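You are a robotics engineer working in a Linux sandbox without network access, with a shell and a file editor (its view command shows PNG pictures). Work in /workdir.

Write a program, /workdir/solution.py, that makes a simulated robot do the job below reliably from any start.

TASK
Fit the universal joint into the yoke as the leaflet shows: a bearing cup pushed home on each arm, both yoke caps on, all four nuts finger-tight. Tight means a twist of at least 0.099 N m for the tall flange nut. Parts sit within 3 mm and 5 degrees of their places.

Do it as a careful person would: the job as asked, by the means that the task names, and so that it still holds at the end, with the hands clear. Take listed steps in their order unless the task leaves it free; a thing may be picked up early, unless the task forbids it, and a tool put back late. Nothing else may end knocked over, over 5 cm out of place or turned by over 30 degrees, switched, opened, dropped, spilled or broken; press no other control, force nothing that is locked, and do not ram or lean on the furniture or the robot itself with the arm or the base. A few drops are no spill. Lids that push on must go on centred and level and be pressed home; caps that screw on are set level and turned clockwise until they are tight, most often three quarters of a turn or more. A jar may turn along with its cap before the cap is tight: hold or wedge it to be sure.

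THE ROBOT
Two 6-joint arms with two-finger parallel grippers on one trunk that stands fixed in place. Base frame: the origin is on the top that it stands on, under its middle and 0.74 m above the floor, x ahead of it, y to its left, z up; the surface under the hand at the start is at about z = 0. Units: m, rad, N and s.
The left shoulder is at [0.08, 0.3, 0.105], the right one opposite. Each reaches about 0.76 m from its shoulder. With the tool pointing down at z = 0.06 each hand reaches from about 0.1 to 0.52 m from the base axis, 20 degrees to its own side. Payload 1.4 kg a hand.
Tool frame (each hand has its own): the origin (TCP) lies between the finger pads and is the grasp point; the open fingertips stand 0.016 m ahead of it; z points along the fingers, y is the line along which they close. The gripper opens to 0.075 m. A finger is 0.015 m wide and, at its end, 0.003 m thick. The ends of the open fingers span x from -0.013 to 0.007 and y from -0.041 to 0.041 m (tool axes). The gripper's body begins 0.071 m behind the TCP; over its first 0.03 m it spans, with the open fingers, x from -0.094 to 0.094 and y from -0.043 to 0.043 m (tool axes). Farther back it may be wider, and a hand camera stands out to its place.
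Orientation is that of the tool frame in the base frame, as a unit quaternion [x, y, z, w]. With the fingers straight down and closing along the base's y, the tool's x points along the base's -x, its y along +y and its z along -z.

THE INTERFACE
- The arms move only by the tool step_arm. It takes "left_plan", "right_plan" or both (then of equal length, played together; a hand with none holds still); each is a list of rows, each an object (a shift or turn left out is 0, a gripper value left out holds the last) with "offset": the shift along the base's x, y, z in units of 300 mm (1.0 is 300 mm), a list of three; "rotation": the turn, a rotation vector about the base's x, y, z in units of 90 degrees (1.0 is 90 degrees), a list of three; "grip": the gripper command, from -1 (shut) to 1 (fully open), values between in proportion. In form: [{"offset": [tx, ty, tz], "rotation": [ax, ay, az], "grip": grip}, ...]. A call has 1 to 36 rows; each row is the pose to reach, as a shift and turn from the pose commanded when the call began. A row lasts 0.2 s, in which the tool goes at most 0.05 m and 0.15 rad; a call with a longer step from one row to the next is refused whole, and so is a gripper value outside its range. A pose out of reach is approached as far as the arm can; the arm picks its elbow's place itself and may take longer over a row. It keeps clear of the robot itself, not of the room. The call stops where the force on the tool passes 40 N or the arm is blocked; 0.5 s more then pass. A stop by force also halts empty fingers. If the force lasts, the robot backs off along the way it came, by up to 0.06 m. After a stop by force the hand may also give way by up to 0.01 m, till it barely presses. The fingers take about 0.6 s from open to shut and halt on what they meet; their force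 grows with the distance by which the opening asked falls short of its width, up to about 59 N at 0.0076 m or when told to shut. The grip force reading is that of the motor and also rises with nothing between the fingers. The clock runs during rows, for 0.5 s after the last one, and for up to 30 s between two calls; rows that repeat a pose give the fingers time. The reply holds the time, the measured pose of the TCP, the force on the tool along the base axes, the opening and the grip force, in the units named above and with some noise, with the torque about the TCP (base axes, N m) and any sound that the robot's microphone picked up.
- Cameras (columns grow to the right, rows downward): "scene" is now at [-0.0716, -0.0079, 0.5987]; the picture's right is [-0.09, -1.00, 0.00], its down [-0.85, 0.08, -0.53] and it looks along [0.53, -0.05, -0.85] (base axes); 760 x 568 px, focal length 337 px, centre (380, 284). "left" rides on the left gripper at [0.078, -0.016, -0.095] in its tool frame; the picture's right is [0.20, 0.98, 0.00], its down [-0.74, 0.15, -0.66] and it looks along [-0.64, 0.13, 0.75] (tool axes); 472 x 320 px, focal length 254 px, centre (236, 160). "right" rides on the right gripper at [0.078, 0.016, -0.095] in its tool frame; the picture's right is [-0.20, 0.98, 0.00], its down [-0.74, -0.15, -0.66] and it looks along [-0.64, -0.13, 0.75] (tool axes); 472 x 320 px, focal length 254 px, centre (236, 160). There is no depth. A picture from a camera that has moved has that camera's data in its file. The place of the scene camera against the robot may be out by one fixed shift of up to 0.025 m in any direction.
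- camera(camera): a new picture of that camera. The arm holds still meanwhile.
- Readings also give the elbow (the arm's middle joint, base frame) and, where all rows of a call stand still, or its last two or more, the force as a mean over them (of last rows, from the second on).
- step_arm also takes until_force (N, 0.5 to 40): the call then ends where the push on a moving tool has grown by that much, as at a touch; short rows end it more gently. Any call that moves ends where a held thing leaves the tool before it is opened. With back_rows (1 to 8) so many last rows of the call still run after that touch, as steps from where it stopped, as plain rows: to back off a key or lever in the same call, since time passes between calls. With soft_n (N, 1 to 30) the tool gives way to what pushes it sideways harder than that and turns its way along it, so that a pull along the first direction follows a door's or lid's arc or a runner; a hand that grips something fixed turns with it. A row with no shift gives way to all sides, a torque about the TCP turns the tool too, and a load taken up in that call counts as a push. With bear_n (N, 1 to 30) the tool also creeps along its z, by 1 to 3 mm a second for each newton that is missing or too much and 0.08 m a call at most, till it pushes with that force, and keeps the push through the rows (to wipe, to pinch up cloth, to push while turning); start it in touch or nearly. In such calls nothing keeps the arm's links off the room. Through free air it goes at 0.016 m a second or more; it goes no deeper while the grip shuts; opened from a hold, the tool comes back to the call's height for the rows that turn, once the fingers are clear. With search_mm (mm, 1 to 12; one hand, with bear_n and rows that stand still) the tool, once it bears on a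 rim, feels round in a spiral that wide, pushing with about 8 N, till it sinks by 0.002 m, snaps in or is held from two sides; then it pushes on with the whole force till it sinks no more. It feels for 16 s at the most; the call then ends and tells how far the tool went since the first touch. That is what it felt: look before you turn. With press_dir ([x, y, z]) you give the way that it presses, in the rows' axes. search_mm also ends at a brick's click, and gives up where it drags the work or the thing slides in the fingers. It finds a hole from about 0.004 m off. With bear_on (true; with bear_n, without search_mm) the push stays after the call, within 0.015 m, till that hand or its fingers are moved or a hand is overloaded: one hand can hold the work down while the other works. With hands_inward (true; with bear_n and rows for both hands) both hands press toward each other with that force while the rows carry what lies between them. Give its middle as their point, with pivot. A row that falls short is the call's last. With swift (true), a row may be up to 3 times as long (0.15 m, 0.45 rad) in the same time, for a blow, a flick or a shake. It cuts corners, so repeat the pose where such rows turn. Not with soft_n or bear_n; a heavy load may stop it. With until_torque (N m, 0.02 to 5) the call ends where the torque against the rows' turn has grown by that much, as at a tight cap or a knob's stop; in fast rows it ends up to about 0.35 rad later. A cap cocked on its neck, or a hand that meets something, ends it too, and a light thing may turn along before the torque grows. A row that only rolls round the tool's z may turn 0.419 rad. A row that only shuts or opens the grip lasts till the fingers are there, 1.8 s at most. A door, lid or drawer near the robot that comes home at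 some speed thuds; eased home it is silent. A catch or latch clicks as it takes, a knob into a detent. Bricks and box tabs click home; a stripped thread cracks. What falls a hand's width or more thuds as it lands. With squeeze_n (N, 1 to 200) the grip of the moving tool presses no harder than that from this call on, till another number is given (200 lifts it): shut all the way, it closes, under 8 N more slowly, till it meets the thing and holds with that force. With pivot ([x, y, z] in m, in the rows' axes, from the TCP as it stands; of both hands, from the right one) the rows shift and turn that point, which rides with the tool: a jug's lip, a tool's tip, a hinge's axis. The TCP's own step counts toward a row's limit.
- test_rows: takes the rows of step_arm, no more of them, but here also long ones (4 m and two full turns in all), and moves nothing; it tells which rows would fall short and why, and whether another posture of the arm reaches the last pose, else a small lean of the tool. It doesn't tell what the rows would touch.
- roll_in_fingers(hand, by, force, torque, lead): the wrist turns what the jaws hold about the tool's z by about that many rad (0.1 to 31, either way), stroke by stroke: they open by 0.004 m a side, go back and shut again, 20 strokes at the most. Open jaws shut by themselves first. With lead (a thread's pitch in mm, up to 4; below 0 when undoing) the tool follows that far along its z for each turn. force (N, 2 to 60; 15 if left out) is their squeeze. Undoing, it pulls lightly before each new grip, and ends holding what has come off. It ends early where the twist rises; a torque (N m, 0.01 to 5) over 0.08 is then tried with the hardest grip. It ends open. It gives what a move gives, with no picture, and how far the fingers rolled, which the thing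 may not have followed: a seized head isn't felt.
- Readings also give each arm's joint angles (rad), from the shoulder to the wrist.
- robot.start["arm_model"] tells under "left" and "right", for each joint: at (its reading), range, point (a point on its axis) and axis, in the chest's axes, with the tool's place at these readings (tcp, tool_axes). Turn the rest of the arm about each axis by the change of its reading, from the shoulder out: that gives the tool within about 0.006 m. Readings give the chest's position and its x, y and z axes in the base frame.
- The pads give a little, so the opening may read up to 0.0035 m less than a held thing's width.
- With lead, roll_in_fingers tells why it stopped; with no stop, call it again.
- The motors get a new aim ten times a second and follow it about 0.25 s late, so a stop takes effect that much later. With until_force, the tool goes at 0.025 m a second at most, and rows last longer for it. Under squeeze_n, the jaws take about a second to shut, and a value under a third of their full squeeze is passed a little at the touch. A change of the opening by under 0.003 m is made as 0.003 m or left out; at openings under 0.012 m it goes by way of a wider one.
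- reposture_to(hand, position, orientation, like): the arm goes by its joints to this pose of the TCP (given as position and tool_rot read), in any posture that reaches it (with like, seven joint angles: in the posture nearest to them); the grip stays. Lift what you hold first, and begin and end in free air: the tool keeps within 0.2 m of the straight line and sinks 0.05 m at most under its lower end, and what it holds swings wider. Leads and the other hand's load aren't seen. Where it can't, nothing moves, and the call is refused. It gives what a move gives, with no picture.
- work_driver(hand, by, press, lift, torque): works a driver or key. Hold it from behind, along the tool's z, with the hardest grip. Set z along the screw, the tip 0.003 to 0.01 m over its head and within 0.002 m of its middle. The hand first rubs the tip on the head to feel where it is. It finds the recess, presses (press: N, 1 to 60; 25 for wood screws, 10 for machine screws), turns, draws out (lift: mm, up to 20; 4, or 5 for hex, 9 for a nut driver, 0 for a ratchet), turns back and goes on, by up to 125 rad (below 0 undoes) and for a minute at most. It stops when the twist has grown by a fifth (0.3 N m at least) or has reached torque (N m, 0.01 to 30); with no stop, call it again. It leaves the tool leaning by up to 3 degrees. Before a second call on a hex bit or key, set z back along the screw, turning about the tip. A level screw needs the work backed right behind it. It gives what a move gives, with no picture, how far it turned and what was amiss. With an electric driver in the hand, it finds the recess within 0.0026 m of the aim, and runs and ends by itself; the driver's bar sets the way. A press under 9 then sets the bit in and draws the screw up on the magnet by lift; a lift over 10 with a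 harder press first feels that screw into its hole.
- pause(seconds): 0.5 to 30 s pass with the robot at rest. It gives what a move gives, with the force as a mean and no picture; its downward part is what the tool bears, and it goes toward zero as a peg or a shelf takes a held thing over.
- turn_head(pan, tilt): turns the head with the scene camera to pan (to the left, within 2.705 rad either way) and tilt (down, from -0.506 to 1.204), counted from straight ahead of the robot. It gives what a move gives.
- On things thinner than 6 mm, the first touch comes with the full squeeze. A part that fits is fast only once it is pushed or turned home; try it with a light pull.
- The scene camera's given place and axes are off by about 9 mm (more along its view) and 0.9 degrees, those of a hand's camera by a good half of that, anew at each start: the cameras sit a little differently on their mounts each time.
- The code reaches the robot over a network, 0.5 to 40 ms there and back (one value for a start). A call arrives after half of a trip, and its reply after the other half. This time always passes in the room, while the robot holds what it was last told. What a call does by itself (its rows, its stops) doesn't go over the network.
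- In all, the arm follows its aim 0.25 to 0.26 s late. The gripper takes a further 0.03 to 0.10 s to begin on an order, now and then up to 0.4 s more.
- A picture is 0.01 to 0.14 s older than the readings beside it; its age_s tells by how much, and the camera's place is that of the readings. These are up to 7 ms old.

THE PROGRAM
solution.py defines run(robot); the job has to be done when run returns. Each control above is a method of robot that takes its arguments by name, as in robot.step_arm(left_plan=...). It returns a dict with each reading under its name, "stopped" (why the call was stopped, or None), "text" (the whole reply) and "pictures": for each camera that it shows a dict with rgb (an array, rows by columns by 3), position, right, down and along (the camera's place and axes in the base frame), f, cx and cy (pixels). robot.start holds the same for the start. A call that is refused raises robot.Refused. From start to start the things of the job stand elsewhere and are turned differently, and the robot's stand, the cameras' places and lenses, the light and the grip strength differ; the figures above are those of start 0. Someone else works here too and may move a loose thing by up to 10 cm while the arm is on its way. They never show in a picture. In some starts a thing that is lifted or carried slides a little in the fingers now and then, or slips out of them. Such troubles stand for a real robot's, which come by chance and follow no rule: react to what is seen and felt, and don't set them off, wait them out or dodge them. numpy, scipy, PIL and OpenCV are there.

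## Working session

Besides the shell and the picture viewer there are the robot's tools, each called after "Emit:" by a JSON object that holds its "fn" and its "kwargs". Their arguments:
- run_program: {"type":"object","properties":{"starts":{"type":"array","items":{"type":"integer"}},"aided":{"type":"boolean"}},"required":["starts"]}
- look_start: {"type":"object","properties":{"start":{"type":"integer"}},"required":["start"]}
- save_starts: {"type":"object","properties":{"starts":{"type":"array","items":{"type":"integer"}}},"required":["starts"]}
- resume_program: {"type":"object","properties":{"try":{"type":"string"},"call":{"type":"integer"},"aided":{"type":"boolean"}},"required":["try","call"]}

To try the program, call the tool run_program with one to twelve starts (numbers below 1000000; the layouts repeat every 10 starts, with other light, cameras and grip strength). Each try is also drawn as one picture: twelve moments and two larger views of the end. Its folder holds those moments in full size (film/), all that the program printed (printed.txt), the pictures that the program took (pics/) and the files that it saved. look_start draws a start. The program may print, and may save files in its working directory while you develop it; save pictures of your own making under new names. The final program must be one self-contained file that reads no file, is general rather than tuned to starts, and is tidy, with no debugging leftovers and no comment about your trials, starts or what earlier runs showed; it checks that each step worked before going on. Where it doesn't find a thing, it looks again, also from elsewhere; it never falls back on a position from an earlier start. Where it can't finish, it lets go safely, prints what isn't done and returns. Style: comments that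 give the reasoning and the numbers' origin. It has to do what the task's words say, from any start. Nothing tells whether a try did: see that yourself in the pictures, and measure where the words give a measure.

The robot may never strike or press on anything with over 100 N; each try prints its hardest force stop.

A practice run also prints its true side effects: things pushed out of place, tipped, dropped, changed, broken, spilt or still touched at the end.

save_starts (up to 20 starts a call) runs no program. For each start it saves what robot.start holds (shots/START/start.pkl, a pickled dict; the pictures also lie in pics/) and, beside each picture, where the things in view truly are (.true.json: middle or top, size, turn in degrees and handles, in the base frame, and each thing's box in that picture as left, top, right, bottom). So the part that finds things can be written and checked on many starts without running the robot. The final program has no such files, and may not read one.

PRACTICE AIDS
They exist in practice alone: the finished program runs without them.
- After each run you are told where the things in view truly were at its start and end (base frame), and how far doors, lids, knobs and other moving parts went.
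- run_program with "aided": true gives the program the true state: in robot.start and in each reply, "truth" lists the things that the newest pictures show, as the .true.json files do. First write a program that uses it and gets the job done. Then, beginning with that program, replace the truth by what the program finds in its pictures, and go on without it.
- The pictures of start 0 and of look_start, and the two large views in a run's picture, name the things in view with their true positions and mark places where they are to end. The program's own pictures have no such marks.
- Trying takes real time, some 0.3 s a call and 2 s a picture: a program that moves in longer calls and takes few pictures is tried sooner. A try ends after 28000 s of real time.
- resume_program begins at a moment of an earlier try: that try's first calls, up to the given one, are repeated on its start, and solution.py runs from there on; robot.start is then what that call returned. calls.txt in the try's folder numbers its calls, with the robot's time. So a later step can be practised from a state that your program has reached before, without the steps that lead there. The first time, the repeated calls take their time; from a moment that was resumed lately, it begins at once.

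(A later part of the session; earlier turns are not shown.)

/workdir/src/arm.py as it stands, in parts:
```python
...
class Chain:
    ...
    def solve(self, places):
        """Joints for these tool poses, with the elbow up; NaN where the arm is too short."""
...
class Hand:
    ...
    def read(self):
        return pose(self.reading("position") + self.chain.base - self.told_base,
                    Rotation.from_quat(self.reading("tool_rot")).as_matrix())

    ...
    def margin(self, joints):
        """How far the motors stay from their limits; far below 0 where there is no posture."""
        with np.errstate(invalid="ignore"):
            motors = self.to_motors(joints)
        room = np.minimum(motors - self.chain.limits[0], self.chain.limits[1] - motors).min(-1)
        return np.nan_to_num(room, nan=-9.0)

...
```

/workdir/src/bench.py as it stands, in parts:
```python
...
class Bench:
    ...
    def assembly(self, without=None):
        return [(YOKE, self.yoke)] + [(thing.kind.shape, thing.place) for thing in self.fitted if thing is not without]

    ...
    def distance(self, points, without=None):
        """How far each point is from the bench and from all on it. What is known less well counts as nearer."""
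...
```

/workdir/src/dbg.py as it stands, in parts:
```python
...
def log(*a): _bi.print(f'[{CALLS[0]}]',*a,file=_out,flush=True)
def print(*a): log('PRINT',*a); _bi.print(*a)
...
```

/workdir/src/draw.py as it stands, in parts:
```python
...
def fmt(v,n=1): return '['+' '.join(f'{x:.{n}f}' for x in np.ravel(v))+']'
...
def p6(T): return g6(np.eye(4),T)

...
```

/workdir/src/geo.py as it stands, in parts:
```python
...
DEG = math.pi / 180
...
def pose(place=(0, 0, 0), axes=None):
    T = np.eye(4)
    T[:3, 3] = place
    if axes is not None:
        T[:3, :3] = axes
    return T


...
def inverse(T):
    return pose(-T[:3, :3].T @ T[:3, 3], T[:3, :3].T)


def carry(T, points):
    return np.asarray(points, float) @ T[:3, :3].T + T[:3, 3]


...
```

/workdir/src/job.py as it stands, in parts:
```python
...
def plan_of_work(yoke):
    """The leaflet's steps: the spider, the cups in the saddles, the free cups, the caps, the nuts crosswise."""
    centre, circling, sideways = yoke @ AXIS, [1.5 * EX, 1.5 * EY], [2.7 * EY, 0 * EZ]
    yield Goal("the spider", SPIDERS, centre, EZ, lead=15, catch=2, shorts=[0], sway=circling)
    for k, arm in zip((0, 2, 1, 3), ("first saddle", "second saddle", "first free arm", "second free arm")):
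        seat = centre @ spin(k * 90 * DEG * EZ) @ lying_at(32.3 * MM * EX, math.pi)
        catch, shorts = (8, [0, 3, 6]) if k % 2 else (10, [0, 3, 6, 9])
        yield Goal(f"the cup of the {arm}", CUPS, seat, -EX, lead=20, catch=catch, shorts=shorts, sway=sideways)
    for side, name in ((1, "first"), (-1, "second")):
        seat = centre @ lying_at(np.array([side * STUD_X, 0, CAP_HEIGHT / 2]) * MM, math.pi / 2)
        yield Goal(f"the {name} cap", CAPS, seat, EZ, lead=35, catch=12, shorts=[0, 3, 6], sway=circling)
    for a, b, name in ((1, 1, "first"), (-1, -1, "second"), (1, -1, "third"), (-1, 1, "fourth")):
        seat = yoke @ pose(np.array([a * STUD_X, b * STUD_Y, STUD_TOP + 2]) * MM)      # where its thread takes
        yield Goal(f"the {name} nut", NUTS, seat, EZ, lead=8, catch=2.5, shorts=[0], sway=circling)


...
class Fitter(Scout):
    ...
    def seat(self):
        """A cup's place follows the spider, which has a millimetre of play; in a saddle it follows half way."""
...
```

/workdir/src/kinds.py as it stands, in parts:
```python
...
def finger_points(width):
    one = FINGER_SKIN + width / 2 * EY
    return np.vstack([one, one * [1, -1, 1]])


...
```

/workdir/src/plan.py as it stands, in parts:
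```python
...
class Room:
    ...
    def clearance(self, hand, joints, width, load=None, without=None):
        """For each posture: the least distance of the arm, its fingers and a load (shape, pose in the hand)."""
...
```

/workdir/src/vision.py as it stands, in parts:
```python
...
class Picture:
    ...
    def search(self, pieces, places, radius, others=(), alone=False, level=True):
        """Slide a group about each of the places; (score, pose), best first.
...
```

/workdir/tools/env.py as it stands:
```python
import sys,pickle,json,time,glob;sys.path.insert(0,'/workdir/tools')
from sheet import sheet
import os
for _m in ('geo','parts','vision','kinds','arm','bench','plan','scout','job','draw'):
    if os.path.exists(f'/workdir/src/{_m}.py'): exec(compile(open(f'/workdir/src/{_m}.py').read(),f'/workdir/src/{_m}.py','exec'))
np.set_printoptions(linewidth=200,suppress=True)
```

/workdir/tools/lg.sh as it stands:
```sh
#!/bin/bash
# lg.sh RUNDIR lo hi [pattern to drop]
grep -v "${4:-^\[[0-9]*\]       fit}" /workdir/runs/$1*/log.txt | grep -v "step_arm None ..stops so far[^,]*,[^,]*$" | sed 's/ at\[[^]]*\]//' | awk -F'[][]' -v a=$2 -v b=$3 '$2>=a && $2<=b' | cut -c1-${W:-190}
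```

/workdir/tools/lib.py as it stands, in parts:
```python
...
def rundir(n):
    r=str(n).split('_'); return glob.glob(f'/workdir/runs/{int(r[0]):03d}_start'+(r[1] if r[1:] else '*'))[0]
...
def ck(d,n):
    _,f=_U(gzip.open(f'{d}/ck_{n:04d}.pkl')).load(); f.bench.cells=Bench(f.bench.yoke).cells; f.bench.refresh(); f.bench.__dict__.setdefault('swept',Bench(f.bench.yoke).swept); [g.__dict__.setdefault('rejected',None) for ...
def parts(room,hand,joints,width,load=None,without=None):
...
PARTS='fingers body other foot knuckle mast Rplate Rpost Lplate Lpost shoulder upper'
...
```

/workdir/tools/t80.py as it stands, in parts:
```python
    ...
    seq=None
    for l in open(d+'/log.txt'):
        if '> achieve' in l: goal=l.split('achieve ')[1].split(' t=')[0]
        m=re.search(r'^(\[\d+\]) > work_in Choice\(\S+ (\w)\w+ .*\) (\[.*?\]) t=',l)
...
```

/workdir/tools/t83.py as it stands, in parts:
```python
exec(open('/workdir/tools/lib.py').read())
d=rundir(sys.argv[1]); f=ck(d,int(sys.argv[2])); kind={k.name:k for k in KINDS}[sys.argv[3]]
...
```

```bash
cd /workdir && cat src/arm.py
```

```text
# ---------------------------------------------------------------- arms

MOVING = [0, 1, 3, 4, 5, 6]     # the third of the seven joints listed is a dummy
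UPRIGHT = np.array([0, 0, 0, 0, math.pi / 2, 0])    # the joints' readings with the arm straight up
LIMIT_BERTH = 0.05              # rad kept from a joint's end: the arm's aim lies about that far off
SPRINGS = np.array([350, 350, 350, 11, 13, 8.0])    # N m a joint gives per rad that it lags
OPENING = 0.075


class Trouble(Exception):
    """A step did not go as planned."""


class DeadEnd(Exception):
    """Trying again would not help."""


def chained(points, axes, angles):
    """How each link of a chain moves when its joints turn by these angles."""
    cross, angles = np.cross(np.eye(3), axes[:, None]), np.asarray(angles)[..., None, None]
    turns = np.eye(3) + np.sin(angles) * cross + (1 - np.cos(angles)) * (cross @ cross)
    moves = np.zeros(turns.shape[:-2] + (4, 4))
    moves[..., :3, :3], moves[..., 3, 3] = turns, 1
    moves[..., :3, 3] = points - (turns @ points[..., None])[..., 0]
    for k in range(1, len(axes)):
        moves[..., k, :, :] = moves[..., k - 1, :, :] @ moves[..., k, :, :]
    return moves


class Chain:
    """An arm's geometry, from the robot's own description. All methods take many postures at once.

    Angles count from the upright arm. That lies in one plane, and its last two axes meet in the wrist.
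    """

    AXES = np.array([EZ, EY, EY, EY, EX, EZ])

    def __init__(self, model, chest):
        points, axes = np.array(model["point"])[MOVING] + chest, unit(np.array(model["axis"])[MOVING])
        moves = chained(points, axes, UPRIGHT - np.array(model["at"])[MOVING])
        self.signs = np.sign(((moves[:, :3, :3] @ axes[..., None])[..., 0] * self.AXES).sum(1))
        self.limits = np.sort(self.angles(np.array(model["range"]).T), axis=0)
        self.limits[0, 2] = 0.35        # at 0.24 rad the arm is straight, and small moves take the elbow far
        self.base = points[0] * [1, 1, 0]
        self.points = (np.array([carry(*pair) for pair in zip(moves, points)]) - self.base) * [1, 0, 1]
        self.points[4:] = self.points[5, 0], 0, self.points[4, 2]
        self.tip = pose((carry(moves[5], np.add(model["tcp"], chest)) - self.base) * [1, 0, 1])

    def angles(self, readings):
        return (np.asarray(readings)[..., MOVING] - UPRIGHT) * self.signs

    def hinges(self, joints):
        """A point of each joint's axis, the axes, and the tool's pose."""
        moves = chained(self.points, self.AXES, joints)
        moves[..., :3, 3] += self.base
        turns = moves[..., :3, :3]
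        return ((turns @ self.points[..., None])[..., 0] + moves[..., :3, 3], (turns @ self.AXES[..., None])[..., 0],
                moves[..., 5, :, :] @ self.tip)

    def tool(self, joints):
        return self.hinges(joints)[2]

    def planar(self):
        """Shoulder, upper arm, forearm and wrist link as complex numbers z + ix: a pitch multiplies them."""
        flat = self.points[1:5, 2] + 1j * self.points[1:5, 0]
        return flat[0], np.diff(flat)

    def levers(self, joints):
        """The moment of a unit weight at the wrist about each joint."""
        outward = (self.planar()[1] * np.exp(1j * np.cumsum(joints[..., 1:4], axis=-1))).imag
        levers = np.zeros(joints.shape)
        levers[..., 1:4] = np.cumsum(outward[..., ::-1], axis=-1)[..., ::-1]
        return levers

    def solve(self, places):
        """Joints for these tool poses, with the elbow up; NaN where the arm is too short."""
        places = np.asarray(places)
        axes = places[..., :3, :3]
        wrist = places[..., :3, 3] + axes @ (self.points[5] - self.tip[:3, 3]) - self.base
        bearing = np.arctan2(wrist[..., 1], wrist[..., 0])
        cos, sin = np.cos(bearing), np.sin(bearing)
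        normal = cos[..., None] * axes[..., 1, :] - sin[..., None] * axes[..., 0, :]    # the plane's, in tool axes
        pitch = np.arctan2(cos * axes[..., 0, 2] + sin * axes[..., 1, 2], axes[..., 2, 2])
        root, (upper, fore, last) = self.planar()
        span = wrist[..., 2] + 1j * np.hypot(wrist[..., 0], wrist[..., 1]) - root - last * np.exp(1j * pitch)
        with np.errstate(invalid="ignore"):
            elbow = np.arccos((abs(span) ** 2 - abs(upper) ** 2 - abs(fore) ** 2) / (2 * abs(upper * fore)))
            elbow -= np.angle(fore / upper)
            shoulder = np.angle(span / (upper + fore * np.exp(1j * elbow)))
            return np.stack([bearing, shoulder, elbow, wrap(pitch - shoulder - elbow),
                             -np.arcsin(normal[..., 2]), np.arctan2(normal[..., 0], normal[..., 1])], -1)


class Link:
    """The robot, and its newest readings."""

    def __init__(self, robot):
        self.robot, self.now = robot, dict(robot.start)

    def do(self, control, **arguments):
        try:
            reply = getattr(self.robot, control)(**arguments)
        except self.robot.Refused as refusal:
            raise Trouble(f"{control} was refused: {refusal}") from None
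        self.now.update(reply)
        return reply


class Hand:
    """One arm with its gripper and camera. Poses in and out are true ones, not the motors' readings."""

    def __init__(self, link, side):
        self.link, self.side = link, side
        self.chain = Chain(link.now["arm_model"][side], np.array(link.now["chest position"]))
        self.told_base = self.chain.base
        self.errors = np.zeros(12)      # each joint's offset, and its sag for each metre of lever
        self.play = np.zeros(6)         # what the last sighting showed beyond that, in the joints
        self.calibrated = False
        self.bench_tint = None
        self.grip, self.aim = 1.0, self.motors
        self.home = self.motors         # where it waits; at the start it stands clear of everything
        picture = Picture(link.now["pictures"][side])
        self.told_mount = inverse(self.read) @ picture.told
        self.mount, self.mount_share = self.told_mount, 0.6
        self.find_fingers(picture)

    def reading(self, name):
        return self.link.now[f"{self.side}_{name}"]

    @property
    def width(self):
        return self.reading("grip_width")

    @property
    def read(self):
        return pose(self.reading("position") + self.chain.base - self.told_base,
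                    Rotation.from_quat(self.reading("tool_rot")).as_matrix())

    @property
    def motors(self):
        """The tool's pose is read more finely than the joints, so the joints are reckoned from it."""
        rough, fine = self.chain.angles(self.reading("joint angles")), self.chain.solve(self.read)
        return fine if np.abs(fine - rough).max() < 0.05 else rough

    def bend(self, joints, errors=None):
        errors = self.errors if errors is None else errors
        return errors[:6] + errors[6:12] * self.chain.levers(joints)

    def from_motors(self, motors):
        return motors + self.bend(motors) + self.play

    def to_motors(self, joints):
        return joints - self.play - self.bend(joints - self.errors[:6])

    @property
    def joints(self):
        return self.from_motors(self.motors)

    @property
    def place(self):
        return self.chain.tool(self.joints)

    def margin(self, joints):
        """How far the motors stay from their limits; far below 0 where there is no posture."""
        with np.errstate(invalid="ignore"):
            motors = self.to_motors(joints)
        room = np.minimum(motors - self.chain.limits[0], self.chain.limits[1] - motors).min(-1)
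        return np.nan_to_num(room, nan=-9.0)

    # ---- seeing

    def fingers(self):
        return [(FINGERS[side], pose(side * self.width / 2 * EY)) for side in (1, -1)]

    def find_fingers(self, picture):
        """The fingers are in every picture: where they show tells how the camera truly sits."""
        picture = picture.seen_from(self.told_mount)
        starts = [pose(self.told_mount[:3, 2] * depth * MM) for depth in range(-12, 13, 4)]
        for _, start in picture.search(self.fingers(), starts, 26, level=False)[:4]:
            match = picture.fit(self.fingers(), start, np.eye(4), belief(4, 0.3), reaches=(6, 4, 3, 2, 2))
            if match.share > self.mount_share:
                self.mount, self.mount_share = inverse(match.place) @ self.told_mount, match.share

    def look(self, mend_mount=False):
        picture = Picture(self.link.do("camera", camera=self.side)["pictures"][self.side], self.bench_tint)
        if mend_mount:
            self.find_fingers(picture)
        self.bench_tint = picture.bench_tint
        picture.motors, picture.tool = self.motors, self.place
        picture.camera = picture.tool @ self.mount
        picture.in_front = [(shape, inverse(self.mount) @ T) for shape, T in self.fingers()]
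        return picture

    def calibrate(self, target, sightings, known=None):
        """Fit the joints' errors and the base's place to sightings of a known pose.

        Each sighting is (motors, that pose in the camera's frame). Gives how far each is then off.
        A hand that is known already tells where the trunk stands.
        """
        motors, seen = (np.array(column) for column in zip(*sightings))
        self.chain.base = self.told_base + (known.chain.base - known.told_base if known else 0)
        # Offsets of a few degrees, sag of about one, a camera known to a millimetre, and the
        # scene camera's error, which all places on the bench have in common.
        spreads = np.r_[np.full(12, 3 * DEG), np.full(3, 0.7 * MM), np.full(3, 0.3 * DEG), np.full(2, 0.003 if known else 0.015)]

        def misses(scaled):
            x = scaled * spreads
            places = self.chain.tool(motors + self.bend(motors, x)) @ nudged(self.mount, x[12:18]) @ seen
            shifts = places[:, :3, 3] + np.r_[x[18:], 0] - target[:3, 3]
            turns = turn_vector(places[:, :3, :3] @ target[:3, :3].T)
            return np.r_[shifts.ravel() / (0.6 * MM), turns.ravel() / (0.3 * DEG), scaled]

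        fitted = least_squares(misses, np.zeros(20), loss="soft_l1", f_scale=2)
        x = fitted.x * spreads
        self.errors, self.play, self.chain.base = x[:12], np.zeros(6), self.chain.base + np.r_[x[18:], 0]
        return np.linalg.norm(fitted.fun[:3 * len(motors)].reshape(-1, 3), axis=1) * 0.6 * MM

    def correct(self, picture, true, seen):
        """A fixed thing at its true pose showed as if at another: the hand is off by the difference."""
        shift = true @ inverse(seen)
        picture.tool, picture.camera = shift @ picture.tool, shift @ picture.camera
        joints = self.chain.solve(picture.tool)
        if np.isfinite(joints).all():
            self.play = joints - picture.motors - self.bend(picture.motors)

    # ---- its own room

    def body(self, width):
        """The gripper, the wrist and the camera as balls in the tool's frame: x, y, z, radius."""
        camera, stalk = self.mount[:3, 3] - 0.009 * self.mount[:3, 2], np.array([-0.014, 0, -0.125])
        groups = [(grid((-82, -44, -4), (-31, 0, 31), [-70]) * MM, 14),
                  (grid([-90], (-38, 0, 38), [-59]) * MM, 6.5),
                  (grid((-62, -30, -2), np.array([-1, 1]) * (width / 2 / MM + 14), [-60]) * MM, 13),
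                  (grid([-44], [0], (-100, -135, -170, -205)) * MM, 36),
                  (np.linspace(stalk, camera, 4)[1:3], 11), ([camera], 20)]
        return np.vstack([np.c_[points, np.full(len(points), radius * MM)] for points, radius in groups])

    def balls(self, joints, width=OPENING):
        """For each posture the centres of the hand's balls, then 7 of the forearm, then 4 of the upper arm; and radii.

        The forearm runs 60 mm beside the elbow, and the housing of the wrist's motor stands out by 110 mm.
        """
        points, axes, tools = self.chain.hinges(np.reshape(joints, (-1, 6)))
        body, (_, shoulder, elbow, end, wrist, _) = self.body(width), points.swapaxes(0, 1)
        corner = elbow + 0.17 * (end - elbow) - 0.2 * np.cross(axes[:, 2], end - elbow)
        links = [*(wrist - out * axes[:, 4] for out in (0.04, 0.083)), *np.linspace(corner, end, 5), *np.linspace(shoulder, elbow, 6)[2:]]
        return (np.concatenate([carry_each(tools, body[:, :3]), np.stack(links, 1)], 1),
                np.r_[body[:, 3], 0.032, 0.032, np.full(9, 0.043)])

    # ---- moving

    def aimed(self, pressing=True):
        return self.from_motors(self.aim) if pressing else self.joints

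    def run(self, path, width=None, pressing=False, **options):
        """Send rows through these postures; gives why the move ended early, or None.

        Rows count from the arm's own aim, which lies a little off where it stands. In free air that
        lag is kept, so each move takes out the miss of the one before. While pressing it must not
        add up, so then the rows count from the posture that was last aimed at.
        """
        if width is not None:
            self.grip = float(np.clip(2 * width / OPENING - 1, -1, 1))
        stations = [self.aim if pressing else self.motors]
        for motors in self.to_motors(np.array(path)):       # a row may go 0.05 m and 0.15 rad at most
            step = gap(*self.chain.tool([stations[-1], motors]))
            turning = max(size(step[3:]), np.abs(motors - stations[-1])[[0, 5]].sum())
            count = 1 + int(max(size(step[:3]) / 0.044, turning / (0.4 if options.get("swift") else 0.14)))
            stations += list(np.linspace(stations[-1], motors, count + 1)[1:])
        for first in range(0, len(stations) - 1, 36):
            here, *places = self.chain.tool(stations[first:first + 37])
            rows = [{"offset": (step[:3] / 0.3).tolist(), "rotation": (step[3:] / (math.pi / 2)).tolist(),
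                     "grip": self.grip} for step in (gap(here, there).round(7) for there in places)]
            reply = self.link.do("step_arm", **{self.side + "_plan": rows}, **options)
            ending = reply["stopped"] or ("out of reach" if "out of reach" in reply["text"] else None)
            if ending:
                self.aim = self.motors
                return ending
        self.aim = stations[-1]
        return None

    def glide(self, *places, pace=0.012, rest=2, pressing=False, **options):
        """Go on straight lines through the poses, so far in a row, and rest for some rows."""
        poses, last = [], self.chain.tool(self.aimed(pressing))
        for place in places:
            step = gap(last, place)
            count = max(1, math.ceil(size(step[:3]) / pace), math.ceil(size(step[3:]) / 0.135))
            poses += [nudged(last, step * (k + 1) / count) for k in range(count)]
            last = place
        path = self.chain.solve(poses)
        if self.margin(path).min() < -0.02:
            raise Trouble("a straight move is out of reach")
        return self.run(list(path) + [path[-1]] * rest, pressing=pressing, **options)

    def roll(self, place):
        """Roll to a pose near by, the way round that the last joint allows, with the TCP on a straight line."""
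        ends = np.array([self.joints, self.chain.solve(place)])
        tools = self.chain.tool(np.linspace(*ends, 2 + int(np.abs(ends[1] - ends[0])[[0, 5]].sum() / 0.33)))
        tools[:, :3, 3] = np.linspace(*tools[[0, -1], :3, 3], len(tools))
        return self.run([*self.chain.solve(tools[1:]), ends[1], ends[1]], swift=True)

    def open_to(self, width, **options):
        return self.run([self.aimed()], width, pressing=True, **options)

    def press(self, place, force, sway=np.zeros((2, 3)), pressing=True):
        """Go to a pose and press with the fingertips: aim beyond it by what each joint's spring needs for its share.

        On the way the hand goes round an ellipse with the two half-axes of sway, which swells and dies away.
        """
        joints = self.chain.solve(place)
        if self.margin(joints) < -0.02:
            return "out of reach"
        points, axes, _ = self.chain.hinges(joints)
        aim = joints + np.cross(axes, carry(place, FINGER_SKIN[0] * EZ) - points) @ force / SPRINGS
        shares = np.linspace(0, 1, 21 if sway.any() else 6)[1:, None]
        offsets = np.c_[np.sin(5 * math.pi * shares), np.cos(5 * math.pi * shares)] @ sway * np.clip(5 * (1 - shares), 0, 1)
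        swaying = np.nan_to_num(self.chain.solve([pose(offset) @ place for offset in offsets]) - joints)
        start = self.aimed(pressing)
        return self.run(list(start + np.minimum(1.3 * shares, 1) * (aim - start) + swaying) + [aim], pressing=pressing)
```

```bash
cd /workdir && cat > v/t90.py <<'E'
exec(open('/workdir/tools/lib.py').read())
import re
for d in sorted(glob.glob('runs/047_start*'))+glob.glob('runs/04[34]_start?3'):
    L=open(d+'/log.txt').read().split('\n'); out=[]; cur=None
    for l in L:
        if '> achieve' in l:
            cur=[re.search(r'achieve the (.*) t=',l).group(1).replace('cup of the ','').replace('first','1').replace('second','2').replace('third','3').replace('fourth','4'),0,[],0]; out.append(cur)
        if '> put_down' in l: cur[1]+=1
        if '> shove' in l: cur[3]+=1
        m=re.search(r'\]    put -> Choice\((\S+) (\w)\w+ w=None short=0',l)
        if m: cur[2].append(m.group(1)+m.group(2))
    print(d[5:],' | '.join(f'{n} {"d"*p}{"s"*s} {",".join(c)}' for n,p,c,s in out if p or c))
E
python3 v/t90.py; for s in 50 51 54 55; do echo == $s; grep "PRINT" runs/047_start$s/log.txt; done
```

```text
047_start50 spider  0.3l | 1 saddle  2.4r | 2 saddle  2.0r | 1 free arm  0.8r | 2 free arm  0.8r | 1 cap  0.6r | 2 cap  0.5r | 1 nut  0.3r | 2 nut  0.3l | 3 nut  0.3r | 4 nut ds 0.4r
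047_start51 spider  0.3l | 1 saddle d 1.6r | 2 saddle d 1.0r | 1 free arm d 0.6l | 2 free arm  1.1r,2.0r | 1 cap  0.5r | 2 cap  0.5r | 1 nut  0.3r | 2 nut  0.4r | 3 nut  0.3r | 4 nut ss 0.3r,0.3r
047_start52 spider  0.3l | 1 saddle d 1.1r | 2 saddle d 1.2r | 1 free arm d 0.6r | 2 free arm  2.5r | 1 cap  0.4r | 2 cap  0.6l | 1 nut  0.4l | 2 nut  0.3r | 3 nut  0.3r | 4 nut  0.4r
047_start53 spider  0.4r | 1 saddle  2.6r | 2 saddle  1.1r | 1 free arm  0.7r
047_start54 spider  0.3l | 1 saddle d 1.3r | 2 saddle d 1.1r | 1 free arm d 0.7r | 2 free arm  1.0r | 1 cap d 0.5l,1.8l,0.5l | 2 cap  0.4l | 1 nut  0.3r | 2 nut  0.4r | 3 nut  0.3r | 4 nut  0.3l
047_start55 spider  0.3l | 1 saddle  1.0r | 2 saddle d 1.2r | 1 free arm d 0.8l | 2 free arm  0.7r | 1 cap  0.4r | 2 cap  0.6l | 1 nut  0.3r | 2 nut  0.3r | 3 nut  0.3r | 4 nut  0.3r
047_start56 spider  0.3l | 1 saddle  2.4r | 2 saddle d 1.2r | 1 free arm ddd 0.6r | 2 free arm  0.9r | 1 cap  0.4r | 2 cap  0.4l | 1 nut  0.3r | 2 nut  0.4r | 3 nut  0.4r | 4 nut  0.3r
047_start57 spider  0.4l | 1 saddle d 1.2r | 2 saddle d 1.1r | 1 free arm d 0.7r | 2 free arm d 0.5l | 1 cap  0.5l | 2 cap  0.5l | 1 nut  0.3r | 2 nut  0.4r | 3 nut  0.3r | 4 nut  0.4r
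047_start58 spider  0.3l | 1 saddle  1.8r | 2 saddle d 1.0r | 1 free arm d 0.6r | 2 free arm  0.9r | 1 cap  0.4r,0.5l,1.8l,0.5l | 2 cap  0.4r | 1 nut  0.3r | 2 nut  0.4r | 3 nut  0.3r | 4 nut  0.3r
047_start59 spider  0.3l | 1 saddle d 1.0r,1.0r,2.3r | 2 saddle d 1.4r | 1 free arm d 0.8r | 2 free arm  0.5r | 1 cap  0.7l | 2 cap  0.6r | 1 nut  0.4r | 2 nut  0.4r | 3 nut  0.3r | 4 nut  0.4r
044_start33 spider  0.4r | 1 saddle  2.2r | 2 saddle  1.6r | 1 free arm  0.7r | 2 free arm  2.6r | 1 cap  0.4r | 2 cap s 0.6l | 1 nut  0.3r | 2 nut  0.3r | 3 nut  0.3r | 4 nut  0.3r
044_start43 spider  0.3r | 1 saddle d 1.5r | 2 saddle  2.4r | 1 free arm  2.1r | 2 free arm  2.2r | 1 cap  0.4r | 2 cap s 0.6r | 1 nut  0.3r | 2 nut  0.4r | 3 nut  0.3r | 4 nut  0.3r
== 50
[839] PRINT Working on the fourth nut: there is no way to take the nut.
[841] PRINT Working on the fourth nut: there is no way to take the nut.
[844] PRINT Working on the fourth nut: there is no way to take the nut.
[908] PRINT Looking for a nut: there is no clear way.
[924] PRINT Working on the fourth nut: there is no way to take the nut.
[1112] PRINT The joint is fitted and the nuts are tight.
== 51
[330] PRINT Working on the cup of the second free arm: out of reach.
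[452] PRINT Working on the first nut: there is no way to take the nut.
[457] PRINT Working on the first nut: the nut is no longer where it was.
[873] PRINT Working on the fourth nut: the nut is no longer where it was.
[889] PRINT Working on the fourth nut: there is no way to take the nut.
[1049] PRINT The joint is fitted and the nuts are tight.
== 54
[435] PRINT Working on the first cap: the first cap does not go in.
[519] PRINT Working on the first cap: the first cap does not go in.
[1147] PRINT The joint is fitted and the nuts are tight.
== 55
[461] PRINT Working on the second cap: the cap does not lie as it seemed to.
[1031] PRINT The joint is fitted and the nuts are tight.
```

```bash
cd /workdir && cat > v/t90.py <<'E'
exec(open('/workdir/tools/lib.py').read())
d=rundir('47_53')
f=ck(d,240)
g=f.goal
print(PARTS, [fmt(h.told_base*1e3) for h in f.hands], fmt(f.hands[0].chain.limits.ravel()/DEG,0))
solids=f.bench.assembly()
for h in f.hands:
    G=g.kind.grasps; holds=(f.seat@g.kind.symmetries@G.poses[:,None]); gi=np.repeat(np.arange(len(G.poses)),24); holds=holds.reshape(-1,4,4)
    res=[]
    for dist in (0.006,0.02):
        T=pose(f.way_out*dist)@holds
        q=h.chain.solve(T); m=h.margin(q); res.append((T,q,m))
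    ok=(np.minimum(res[0][2],res[1][2])>0.0)&(holds[:,2,2]<-0.3)&(abs(holds[:,2,1])<0.7)
    cl=np.minimum(*[f.room.clearance(h,r[1][ok],0.033) for r in res]); c=np.minimum(*[parts(f.room,h,r[1][ok],0.033) for r in res])
    print(h.side)
    for k in np.argsort(-cl)[:14]:
        T=res[0][0][ok][k]; P=carry(T,finger_points(0.033)); ds=[s.distance(carry(inverse(p),P)) for s,p in solids]; j=np.argmin([x.min() for x in ds])
        print('  ',round(cl[k]*1e3,1),fmt(c[k][[0,1,2,7,10,11]],0),fmt(res[0][1][ok][k]/DEG,0),p6(G.poses[gi[ok][k]]),round(G.costs[gi[ok][k]],1),fmt(T[2,:3],2),j,fmt(carry(inverse(f.bench.yoke),P[ds[j].argmin()])*1e3,0))
E
python3 v/t90.py; cat src/parts.py | head -120
```

```text
fingers body other foot knuckle mast Rplate Rpost Lplate Lpost shoulder upper ['[60.0 -300.0 0.0]', '[60.0 300.0 0.0]'] [-148 -88 20 -88 -88 -118 173 118 175 88 88 118]
right
   0.4 [0 19 235 49 35 7] [35 -6 123 72 2 -9] [-3.3 0.0 13.0 -0.0 -170.0 -0.0] 0.3 [0.17 0.00 -0.98] 0 [30 -26 94]
   0.3 [0 30 249 28 15 0] [34 -15 128 67 -0 -10] [-0.5 0.0 12.6 0.0 180.0 0.0] 0.1 [0.00 0.00 -1.00] 0 [30 -26 96]
   0.3 [0 17 231 52 37 11] [36 -4 122 72 1 -9] [3.6 0.0 11.8 -0.0 -170.0 -0.0] 0.2 [0.17 0.00 -0.98] 0 [30 -26 94]
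   0.3 [0 30 245 32 18 5] [35 -13 127 66 -0 -10] [6.5 0.0 12.6 0.0 180.0 0.0] 0.8 [0.00 0.00 -1.00] 0 [30 -26 96]
   -0.0 [0 30 250 28 15 -0] [34 -15 128 67 -0 -10] [-1.0 0.0 12.6 0.0 180.0 0.0] 0.1 [0.00 0.00 -1.00] 0 [30 -26 96]
   -0.1 [-0 17 236 47 34 6] [35 -6 124 72 2 -9] [-4.2 0.0 11.8 -0.0 -170.0 -0.0] 0.4 [0.17 0.00 -0.98] 0 [30 -20 91]
   -0.1 [-0 18 235 48 34 8] [35 -6 123 72 2 -9] [-2.4 0.0 11.8 -0.0 -170.0 -0.0] 0.3 [0.17 0.00 -0.98] 0 [30 -25 93]
   -0.1 [-0 30 248 29 16 2] [34 -15 128 67 -0 -10] [1.5 0.0 12.6 0.0 180.0 0.0] 0.2 [0.00 0.00 -1.00] 0 [30 -24 96]
   -0.2 [-0 17 227 55 40 15] [36 -3 121 72 1 -8] [8.6 0.0 11.8 -0.0 -170.0 -0.0] 0.8 [0.17 0.00 -0.98] 0 [30 -21 94]
   -0.3 [-0 19 232 52 37 10] [36 -5 122 72 2 -9] [1.7 0.0 13.0 -0.0 -170.0 -0.0] 0.1 [0.17 0.00 -0.98] 0 [30 -21 94]
   -0.5 [-0 17 230 53 38 12] [36 -4 122 72 1 -8] [5.1 0.0 11.8 -0.0 -170.0 -0.0] 0.3 [0.17 0.00 -0.98] 0 [30 -24 94]
   -0.6 [-1 4 214 71 55 15] [36 4 118 78 3 -7] [-0.4 0.0 11.3 -0.0 -160.0 -0.0] 0.2 [0.34 0.00 -0.94] 0 [30 -21 89]
   -0.6 [-1 17 232 51 36 10] [36 -5 123 72 2 -9] [1.1 0.0 11.8 -0.0 -170.0 -0.0] 0.1 [0.17 0.00 -0.98] 0 [30 -21 93]
   -0.6 [-1 19 237 48 34 6] [35 -6 124 73 2 -9] [-5.8 0.0 13.0 -0.0 -170.0 -0.0] 0.7 [0.17 0.00 -0.98] 0 [30 -22 93]
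left
   -0.3 [-0 17 48 78 381 185] [-68 58 33 72 37 62] [0.9 0.0 -11.9 0.0 -40.0 0.0] 1.3 [-0.64 0.00 -0.77] 0 [30 -22 87]
   -0.4 [-0 17 50 80 381 185] [-67 57 34 72 37 63] [3.4 0.0 -11.9 0.0 -40.0 0.0] 1.3 [-0.64 0.00 -0.77] 0 [30 -24 91]
   -0.5 [-1 15 53 81 380 186] [-67 56 36 71 37 63] [5.7 0.0 -9.2 0.0 -40.0 0.0] 0.9 [-0.64 0.00 -0.77] 0 [30 -22 88]
   -0.6 [-1 15 50 79 381 186] [-67 57 35 71 37 63] [3.2 0.0 -9.2 0.0 -40.0 0.0] 0.9 [-0.64 0.00 -0.77] 0 [32 -20 94]
   -0.6 [-1 17 46 77 382 184] [-68 58 32 72 37 62] [-0.9 0.0 -11.9 0.0 -40.0 0.0] 1.7 [-0.64 0.00 -0.77] 0 [30 -23 87]
   -1.1 [-1 12 36 56 369 198] [-72 41 63 49 20 62] [4.0 0.0 -10.4 0.0 -30.0 0.0] 0.1 [-0.48 0.26 -0.84] 0 [-33 -20 80]
   -1.5 [-1 14 54 80 380 187] [-67 56 37 70 37 63] [6.3 0.0 -7.4 0.0 -40.0 0.0] 0.9 [-0.64 0.00 -0.77] 0 [30 -21 87]
   -1.5 [-2 11 37 56 369 198] [-72 41 63 49 20 63] [4.8 0.0 -9.2 0.0 -30.0 0.0] 0.1 [-0.48 0.26 -0.84] 0 [-34 -25 82]
   -1.6 [-2 7 69 84 381 199] [-64 50 52 57 47 62] [4.7 0.0 -7.7 0.0 -50.0 0.0] 0.9 [-0.77 0.00 -0.64] 0 [32 -20 94]
   -1.6 [-2 9 50 57 332 208] [-74 29 89 23 13 65] [7.3 0.0 -9.2 0.0 -30.0 0.0] 0.2 [-0.43 0.50 -0.75] 0 [-32 -25 68]
   -1.7 [-2 -0 70 84 358 213] [-66 36 79 31 41 64] [4.7 0.0 -7.7 0.0 -50.0 0.0] 0.9 [-0.74 0.26 -0.62] 0 [-32 -21 77]
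   -1.7 [-2 6 49 72 370 205] [-69 38 71 40 31 63] [1.4 0.0 -9.2 0.0 -40.0 0.0] 1.1 [-0.62 0.26 -0.74] 0 [-32 -21 76]
   -1.8 [-2 2 70 85 358 213] [-66 36 79 32 41 64] [5.4 0.0 -10.8 0.0 -50.0 0.0] 1.3 [-0.74 0.26 -0.62] 0 [-34 -25 85]
   -1.8 [-2 11 67 82 381 198] [-65 50 51 58 46 62] [2.9 0.0 -10.8 0.0 -50.0 0.0] 1.3 [-0.77 0.00 -0.64] 0 [30 -23 88]


# The measures below (mm) are those of the kit and of the gripper, taken from close pictures.
# The yoke's frame: origin on the bench under its middle, x from saddle to saddle, z up.
AXIS_HEIGHT = 66        # top of the saddles, and the height of the seated spider's arms
STUD_X, STUD_Y, STUD_TOP = 33, 23, 97
PLATE_TOP, BOARD_TOP = 10, 8
ARM_END = 38.5          # half the spider's span
CUP_HALF, CUP_RADIUS, CUP_SEAL = 8.5, 13.5, 3.2
CAP_HEIGHT, NUT_HEIGHT = 19, 13


def yoke_shape():
    s, top = Shape(), AXIS_HEIGHT
    s.block((-70, 70), (-52, 52), (0, PLATE_TOP))
    s.rod((0, 0, PLATE_TOP), (0, 0, 32), 24)
    s.block((-40.5, 40.5), (-32.5, 32.5), (32, 42))
    s.rod((0, 0, top - 15.7), (0, 0, top - 12.5), 22.6, sides=24)
    s.ring((0, 0, top - 12.5), EZ, 22.6, 48)
    s.ring((0, 0, top - 15.7), EZ, 22.6, 48)
    s.paint("yellow", np.vstack([circle((0, 0, top - 12.5), EZ, r, 12) for r in (8, 18)]))
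    s.paint("blue", np.vstack([grid((-64, -48, 48, 64), (-20, 0, 20), [PLATE_TOP]),
                               grid((-36, -12, 12, 36), (-45, 45), [PLATE_TOP])]))
    for a in (1, -1):
        s.line((-69.7, a * 51.8, 8.6), (69.7, a * 51.8, 8.6), 24)
        s.line((a * 69.7, -51.8, 8.6), (a * 69.7, 51.8, 8.6), 18)
        s.line((-40, a * 32.7, 34), (40, a * 32.7, 34), 14, 0.4)
        s.line((a * 40.7, -32, 34), (a * 40.7, 32, 34), 12, 0.4)
        s.block((a * 25, a * 41), (-32.8, 32.8), (42, top - 14))
        for x in (25, 41):
            s.ring((a * x, 0, top), EX, 14, 14, arc=(10, 170))
        for b in (1, -1):
            foot, head = (a * STUD_X, b * STUD_Y, top), (a * STUD_X, b * STUD_Y, STUD_TOP - 1)
            s.rod(foot, head, 4)
            s.flanks(foot, head, 4, 10)
            s.ring(foot, EZ, 4, 10)
            s.ring(head + EZ, EZ, 3, 10)
            s.paint("bright", np.linspace(foot, head, 5)[1:])
            pin = np.array([a * 14.55, b * 14.55, top - 12.5])
            s.rod(pin, pin + 9 * EZ, 2.6, sides=8)
            s.flanks(pin, pin + 5 * EZ, 2.6, 2, 0.5)
            s.rod((a * 56, b * 38, PLATE_TOP), (a * 56, b * 38, 15), 7.5, sides=8)
            s.ring((a * 56, b * 38, 11), EZ, 8.3, 14, 0.5)
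            s.paint("bright", [(a * 56, b * 38, 15)])
            s.block((a * 25, a * 41), (b * 14, b * 32.8), (42, top))
            s.solid([(a * x, b * y, top - z) for x in (25, 41) for y, z in ((3, 14), (14, 14), (14, 4))])
            s.paint("brown", grid((a * 27, a * 39), (b * 16.5, b * 30), [top]))
            for x in (25, 41):
                s.line((a * x, b * 14, top), (a * x, b * 32.8, top), 6)
                s.line((a * x, b * 32.8, 42), (a * x, b * 32.8, top), 7)
            for y in (14, 32.8):
                s.line((a * 25, b * y, top), (a * 41, b * y, top), 5)
    return s


def spider_shape():
    s = Shape()
    s.rod(-9.5 * EZ, 9.5 * EZ, 17, sides=16)
    for face in (EZ, -EZ):
        s.rod(9.5 * face, 12 * face, 17, 14.5, sides=16)
        s.ring(12 * face, EZ, 14.5, 28, 0.5)
        s.ring(9.5 * face, EZ, 17, 28)
        s.paint("dull", np.vstack([circle(12 * face, EZ, r, 8) for r in (5, 11)]))
    for arm in (EX, -EX, EY, -EY):
        s.rod(12 * arm, 24 * arm, 10)
        s.rod(24 * arm, (ARM_END - 1.6) * arm, 8)
        s.flanks(16 * arm, 24 * arm, 10, 3)
        s.flanks(24 * arm, (ARM_END - 1.6) * arm, 8, 5)
        s.ring(24 * arm, arm, 10, 16, 0.5)
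        s.ring(24 * arm, arm, 8, 16)
        s.ring((ARM_END - 1.6) * arm, arm, 8, 14, 0.5)
        s.ring(ARM_END * arm, arm, 6.6, 14)
        s.paint("dull", circle(21 * arm, arm, 10, 8))
        s.paint("bright", np.vstack([circle(x * arm, arm, 8, 10) for x in (27, 33)]))
    return s


def cup_shape():
    """The mouth, with its black seal and its red inside, faces +x."""
    s, end, chamfer, seal = Shape(), CUP_HALF * EX, (1 - CUP_HALF) * EX, (CUP_HALF - CUP_SEAL) * EX
    s.rod(-end, chamfer, 12.75, CUP_RADIUS, sides=20)
    s.rod(chamfer, seal, CUP_RADIUS, sides=20)
    s.rod(seal, end, 13, sides=20)
    s.flanks(chamfer, seal, CUP_RADIUS, 7)
    for centre, radius in ((-end, 12.75), (chamfer, CUP_RADIUS), (seal, CUP_RADIUS), (end, 13)):
        s.ring(centre, EX, radius, 36)
    s.paint("dark", np.vstack([circle((seal + end) / 2, EX, 13, 24), circle(end, EX, 11, 12)]))
    s.paint("red", circle(end, EX, 4.5, 10))
    s.paint("bright", np.vstack([circle(x * EX, EX, CUP_RADIUS, 12) for x in (-5, 2)]))
    return s


def cap_shape():
    """The origin lies in the middle of the block; the arch opens to -z."""
    s, h = Shape(), CAP_HEIGHT / 2
    s.block((-33, 33), (-8, 8), (14 - h, h))
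    s.paint("dull", np.vstack([grid(np.linspace(-30, 30, 11), (-5, 5), [h]), grid((-29, -18, 18, 29), (-5, 5), [-h]),
                               grid((-29, -18, 18, 29), (-8, 8), (-5, 5))]))
    for a in (1, -1):
        s.block((a * 14, a * 33), (-8, 8), (-h, h))
        s.solid([(a * x, y, z - h) for y in (-8, 8) for x, z in ((3, 14), (14, 14), (14, 4))])
        s.line((-33, a * 7.9, h), (33, a * 7.9, h), 24)
        s.ring((0, a * 7.9, -h), EY, 14, 16, arc=(190, 350))
        for z in (-h, h):
            s.line((a * 33, -8, z), (a * 33, 8, z), 6)
            s.ring((a * STUD_Y, 0, z), EZ, 4.35, 16)
        for b in (1, -1):
            s.line((a * 33, b * 7.9, -h), (a * 33, b * 7.9, h), 6)
            s.line((a * 14, b * 7.9, -h), (a * 33, b * 7.9, -h), 6)
    return s


def nut_shape():
    """The origin lies at half height; the flange is at -z and two flats face along y."""
    s, h = Shape(), NUT_HEIGHT / 2
    corners = [7.45 * np.array([math.cos(k * 60 * DEG), math.sin(k * 60 * DEG), 0]) for k in range(7)]
    s.rod(-h * EZ, (1 - h) * EZ, 8.2)
    s.solid([corner + z * EZ for corner in corners for z in (1 - h, h)])
    s.ring(h * EZ, EZ, 4, 20)
    s.ring(-h * EZ, EZ, 4, 20)
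```

```bash
cd /workdir && W=190 tools/lg.sh 047_start50 830 960 | grep -v "travel\|> visit\|< inspect\|glide\|open_to" | cut -c1-190 | head -90
```

```text
[833] > achieve the fourth nut t=1448.5 real=2518
[833] > pick t=1448.5 real=2519
[833] > inspect [145.6 -149.6 8.0] nut 0.0000 t=1448.5 real=2519
[836]    identify  [146.7 -151.1 8.0] nut 0.2000 -> nut[145.2 -150.3 7.9 78.0 -52.0 -21.0] truth [2 1 -1] y134.0 t90 (1.8s) 
[836]    find nut [213.1 -126.8 0.0] -> nut[145.2 -150.3 7.9 78.0 -52.0 -21.0] truth [2 1 -1] y134.0 t90 (3.1s) 
[836]    pick nut[145.2 -150.3 7.9 78.0 -52.0 -21.0] truth [2 1 -1] y134.0 t90 -> Choice(inf right w=0.013000000000000001 short=None grasp[0.0 0.0 13.5 0.0 180.0 0.0])
[836]    shove nut[145.2 -150.3 7.9 78.0 -52.0 -21.0] truth [2 1 -1] y134.0 t90 Choice(inf right w=0.013000000000000001 short=None grasp[0.0 0.0 13.5 0.0 180.0 0.0]) -> Choice(inf right w=0.
[836] > inspect [145.2 -150.3 7.9] nut t=1454.9 real=2539
[839]    identify  [149.0 -143.7 8.0] nut 0.2000 -> nut[144.9 -150.6 7.9 78.8 -50.5 -19.4] truth [2 1 -1] y134.0 t90 (1.3s) 
[839] PRINT Working on the fourth nut: there is no way to take the nut.
[839] > pick t=1476.7 real=2564
[839]    find nut [213.1 -126.8 0.0] -> nut[144.9 -150.6 7.9 78.8 -50.5 -19.4] truth [2 1 -1] y134.0 t90 (0.0s) 
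[839]    pick nut[144.9 -150.6 7.9 78.8 -50.5 -19.4] truth [2 1 -1] y134.0 t90 -> Choice(inf right w=0.013000000000000001 short=None grasp[0.0 0.0 13.5 0.0 180.0 0.0])
[839]    shove nut[144.9 -150.6 7.9 78.8 -50.5 -19.4] truth [2 1 -1] y134.0 t90 Choice(inf right w=0.013000000000000001 short=None grasp[0.0 0.0 13.5 0.0 180.0 0.0]) -> Choice(inf right w=0.
[839] > inspect [144.9 -150.6 7.9] nut t=1476.7 real=2573
[841]    identify  [145.6 -147.1 8.0] nut 0.2000 -> nut[145.8 -150.9 7.9 78.7 -50.8 -19.7] truth [1 1 -1] y134.0 t90 (1.8s) 
[841] PRINT Working on the fourth nut: there is no way to take the nut.
[841] > pick t=1492.8 real=2590
[841]    find nut [213.1 -126.8 0.0] -> nut[145.8 -150.9 7.9 78.7 -50.8 -19.7] truth [1 1 -1] y134.0 t90 (0.0s) 
[841]    pick nut[145.8 -150.9 7.9 78.7 -50.8 -19.7] truth [1 1 -1] y134.0 t90 -> Choice(inf right w=0.013000000000000001 short=None grasp[0.0 0.0 13.5 0.0 180.0 0.0])
[841]    shove nut[145.8 -150.9 7.9 78.7 -50.8 -19.7] truth [1 1 -1] y134.0 t90 Choice(inf right w=0.013000000000000001 short=None grasp[0.0 0.0 13.5 0.0 180.0 0.0]) -> Choice(inf right w=0.
[841] > inspect [145.8 -150.9 7.9] nut t=1492.8 real=2599
[841] > park t=1492.8 real=2599
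[844]    identify  [147.2 -151.8 8.0] nut 0.2000 ->  (1.7s) 
[844]    identify  [171.5 -257.0 11.3] ->  (0.8s) 
[844] PRINT Working on the fourth nut: there is no way to take the nut.
[844] > pick t=1516.6 real=2626
[844] > inspect [158.4 -526.4 8.0] nut 0.0000 t=1516.6 real=2626
[844] > park t=1516.6 real=2626
[847]    identify  [158.4 -526.4 8.0] nut 0.0000 ->  (1.4s) 
[847]    identify  [219.8 -529.2 11.3] ->  (0.9s) 
[847] > inspect [476.0 -120.0 8.0] nut 0.0040 t=1530.7 real=2649
[849]    identify  [476.0 -120.0 8.0] nut 0.0040 ->  (1.5s) 
[849]    identify  [551.5 -316.2 11.3] ->  (1.1s) 
[849] > rescan [213.1 -126.8 0.0] t=1541.8 real=2667
[851] > inspect [230.0 -326.0 8.0] nut 0.0080 t=1547.9 real=2674
[853]    identify  [238.0 -310.7 8.0] nut 0.0080 ->  (1.4s) 
[853]    identify  [460.8 -385.6 11.3] ->  (0.7s) 
[853] > inspect [449.8 -358.5 8.0] nut 0.0120 t=1552.2 real=2686
[855]    identify  [449.8 -358.5 8.0] nut 0.0120 ->  (1.4s) 
[855]    identify  [512.0 -359.9 11.3] ->  (0.9s) 
[855] > inspect [236.0 136.0 8.0] nut 0.0160 t=1559.5 real=2699
[857]    identify  [236.0 136.0 8.0] nut 0.0160 ->  (1.8s) 
[857]    identify  [279.1 24.8 11.3] ->  (0.8s) 
[857] > inspect [12.0 -360.0 8.0] nut 0.0200 t=1569.9 real=2717
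[857] > park t=1569.9 real=2717
[861]    identify  [12.0 -360.0 8.0] nut 0.0200 ->  (1.4s) 
[861]    identify  [170.4 -302.8 10.5] ->  (1.8s) 
[861] > rescan [213.1 -126.8 0.0] t=1592.4 real=2751
[863] > inspect [210.7 -102.4 8.0] nut 0.0240 t=1598.1 real=2758
[865]    identify  [220.5 -102.4 8.0] nut 0.0240 ->  (0.2s) 
[865]    identify  [157.7 54.7 11.3] ->  (0.8s) 
[865] > inspect [556.0 -136.0 8.0] nut 0.0280 t=1604.9 real=2771
[865] > park t=1604.9 real=2772
[868]    identify  [556.0 -136.0 8.0] nut 0.0280 ->  (1.9s) 
[868]    identify  [551.8 -145.4 11.3] ->  (1.9s) 
[868] > inspect [76.0 200.0 8.0] nut 0.0320 t=1617.9 real=2792
[870]    identify  [76.0 200.0 8.0] nut 0.0320 ->  (1.5s) 
[870]    identify  [85.5 205.0 11.3] ->  (1.3s) 
[870] > inspect [76.0 -216.0 8.0] nut 0.0360 t=1630.1 real=2811
[870] > park t=1630.1 real=2811
[873]    identify  [76.0 -216.0 8.0] nut 0.0360 ->  (2.0s) 
[873]    identify  [181.4 -219.7 11.3] ->  (0.9s) 
[873] > rescan [213.1 -126.8 0.0] t=1648.7 real=2841
[875] > inspect [343.3 -400.7 8.0] nut 0.0400 t=1654.6 real=2849
[875] > park t=1654.6 real=2849
[878]    identify  [343.3 -400.7 8.0] nut 0.0400 ->  (1.6s) 
[878]    identify  [336.8 -482.5 11.3] ->  (0.9s) 
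[878] > inspect [251.7 -295.8 8.0] nut 0.0440 t=1661.8 real=2862
[880]    identify  [264.0 -278.5 8.0] nut 0.0440 ->  (2.0s) 
[880]    identify  [148.6 -157.0 11.3] ->  (1.6s) 
[880] > inspect [12.0 200.0 8.0] nut 0.0480 t=1670.7 real=2880
[882]    identify  [12.0 200.0 8.0] nut 0.0480 ->  (1.5s) 
[882]    identify  [18.6 204.5 10.5] ->  (1.4s) 
[882] > inspect [524.0 -376.0 8.0] nut 0.0520 t=1685.6 real=2904
[884]    identify  [524.0 -376.0 8.0] nut 0.0520 ->  (1.4s) 
[884]    identify  [472.8 -401.4 11.3] ->  (1.0s) 
[884] > rescan [213.1 -126.8 0.0] t=1697.3 real=2925
[886] > inspect [588.0 -104.0 8.0] nut 0.0560 t=1703.2 real=2929
[888]    identify  [588.0 -104.0 8.0] nut 0.0560 ->  (2.0s) 
[888]    identify  [593.8 -197.1 11.3] ->  (0.9s) 
[888] > inspect [492.0 168.0 8.0] nut 0.0600 t=1708.0 real=2941
[888] > inspect [572.0 72.0 8.0] nut 0.0640 t=1708.0 real=2941
[888] > inspect [444.0 216.0 8.0] nut 0.0680 t=1708.0 real=2941
[888] > park t=1708.0 real=2942
[891]    identify  [444.0 216.0 8.0] nut 0.0680 ->  (1.4s) 
[891]    identify  [274.8 272.8 10.5] ->  (1.8s) 
[891] > rescan [213.1 -126.8 0.0] t=1721.2 real=2963
[893] > inspect [64.0 -436.0 8.0] nut 0.0720 t=1726.5 real=2971
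[893] > park t=1726.5 real=2971
```

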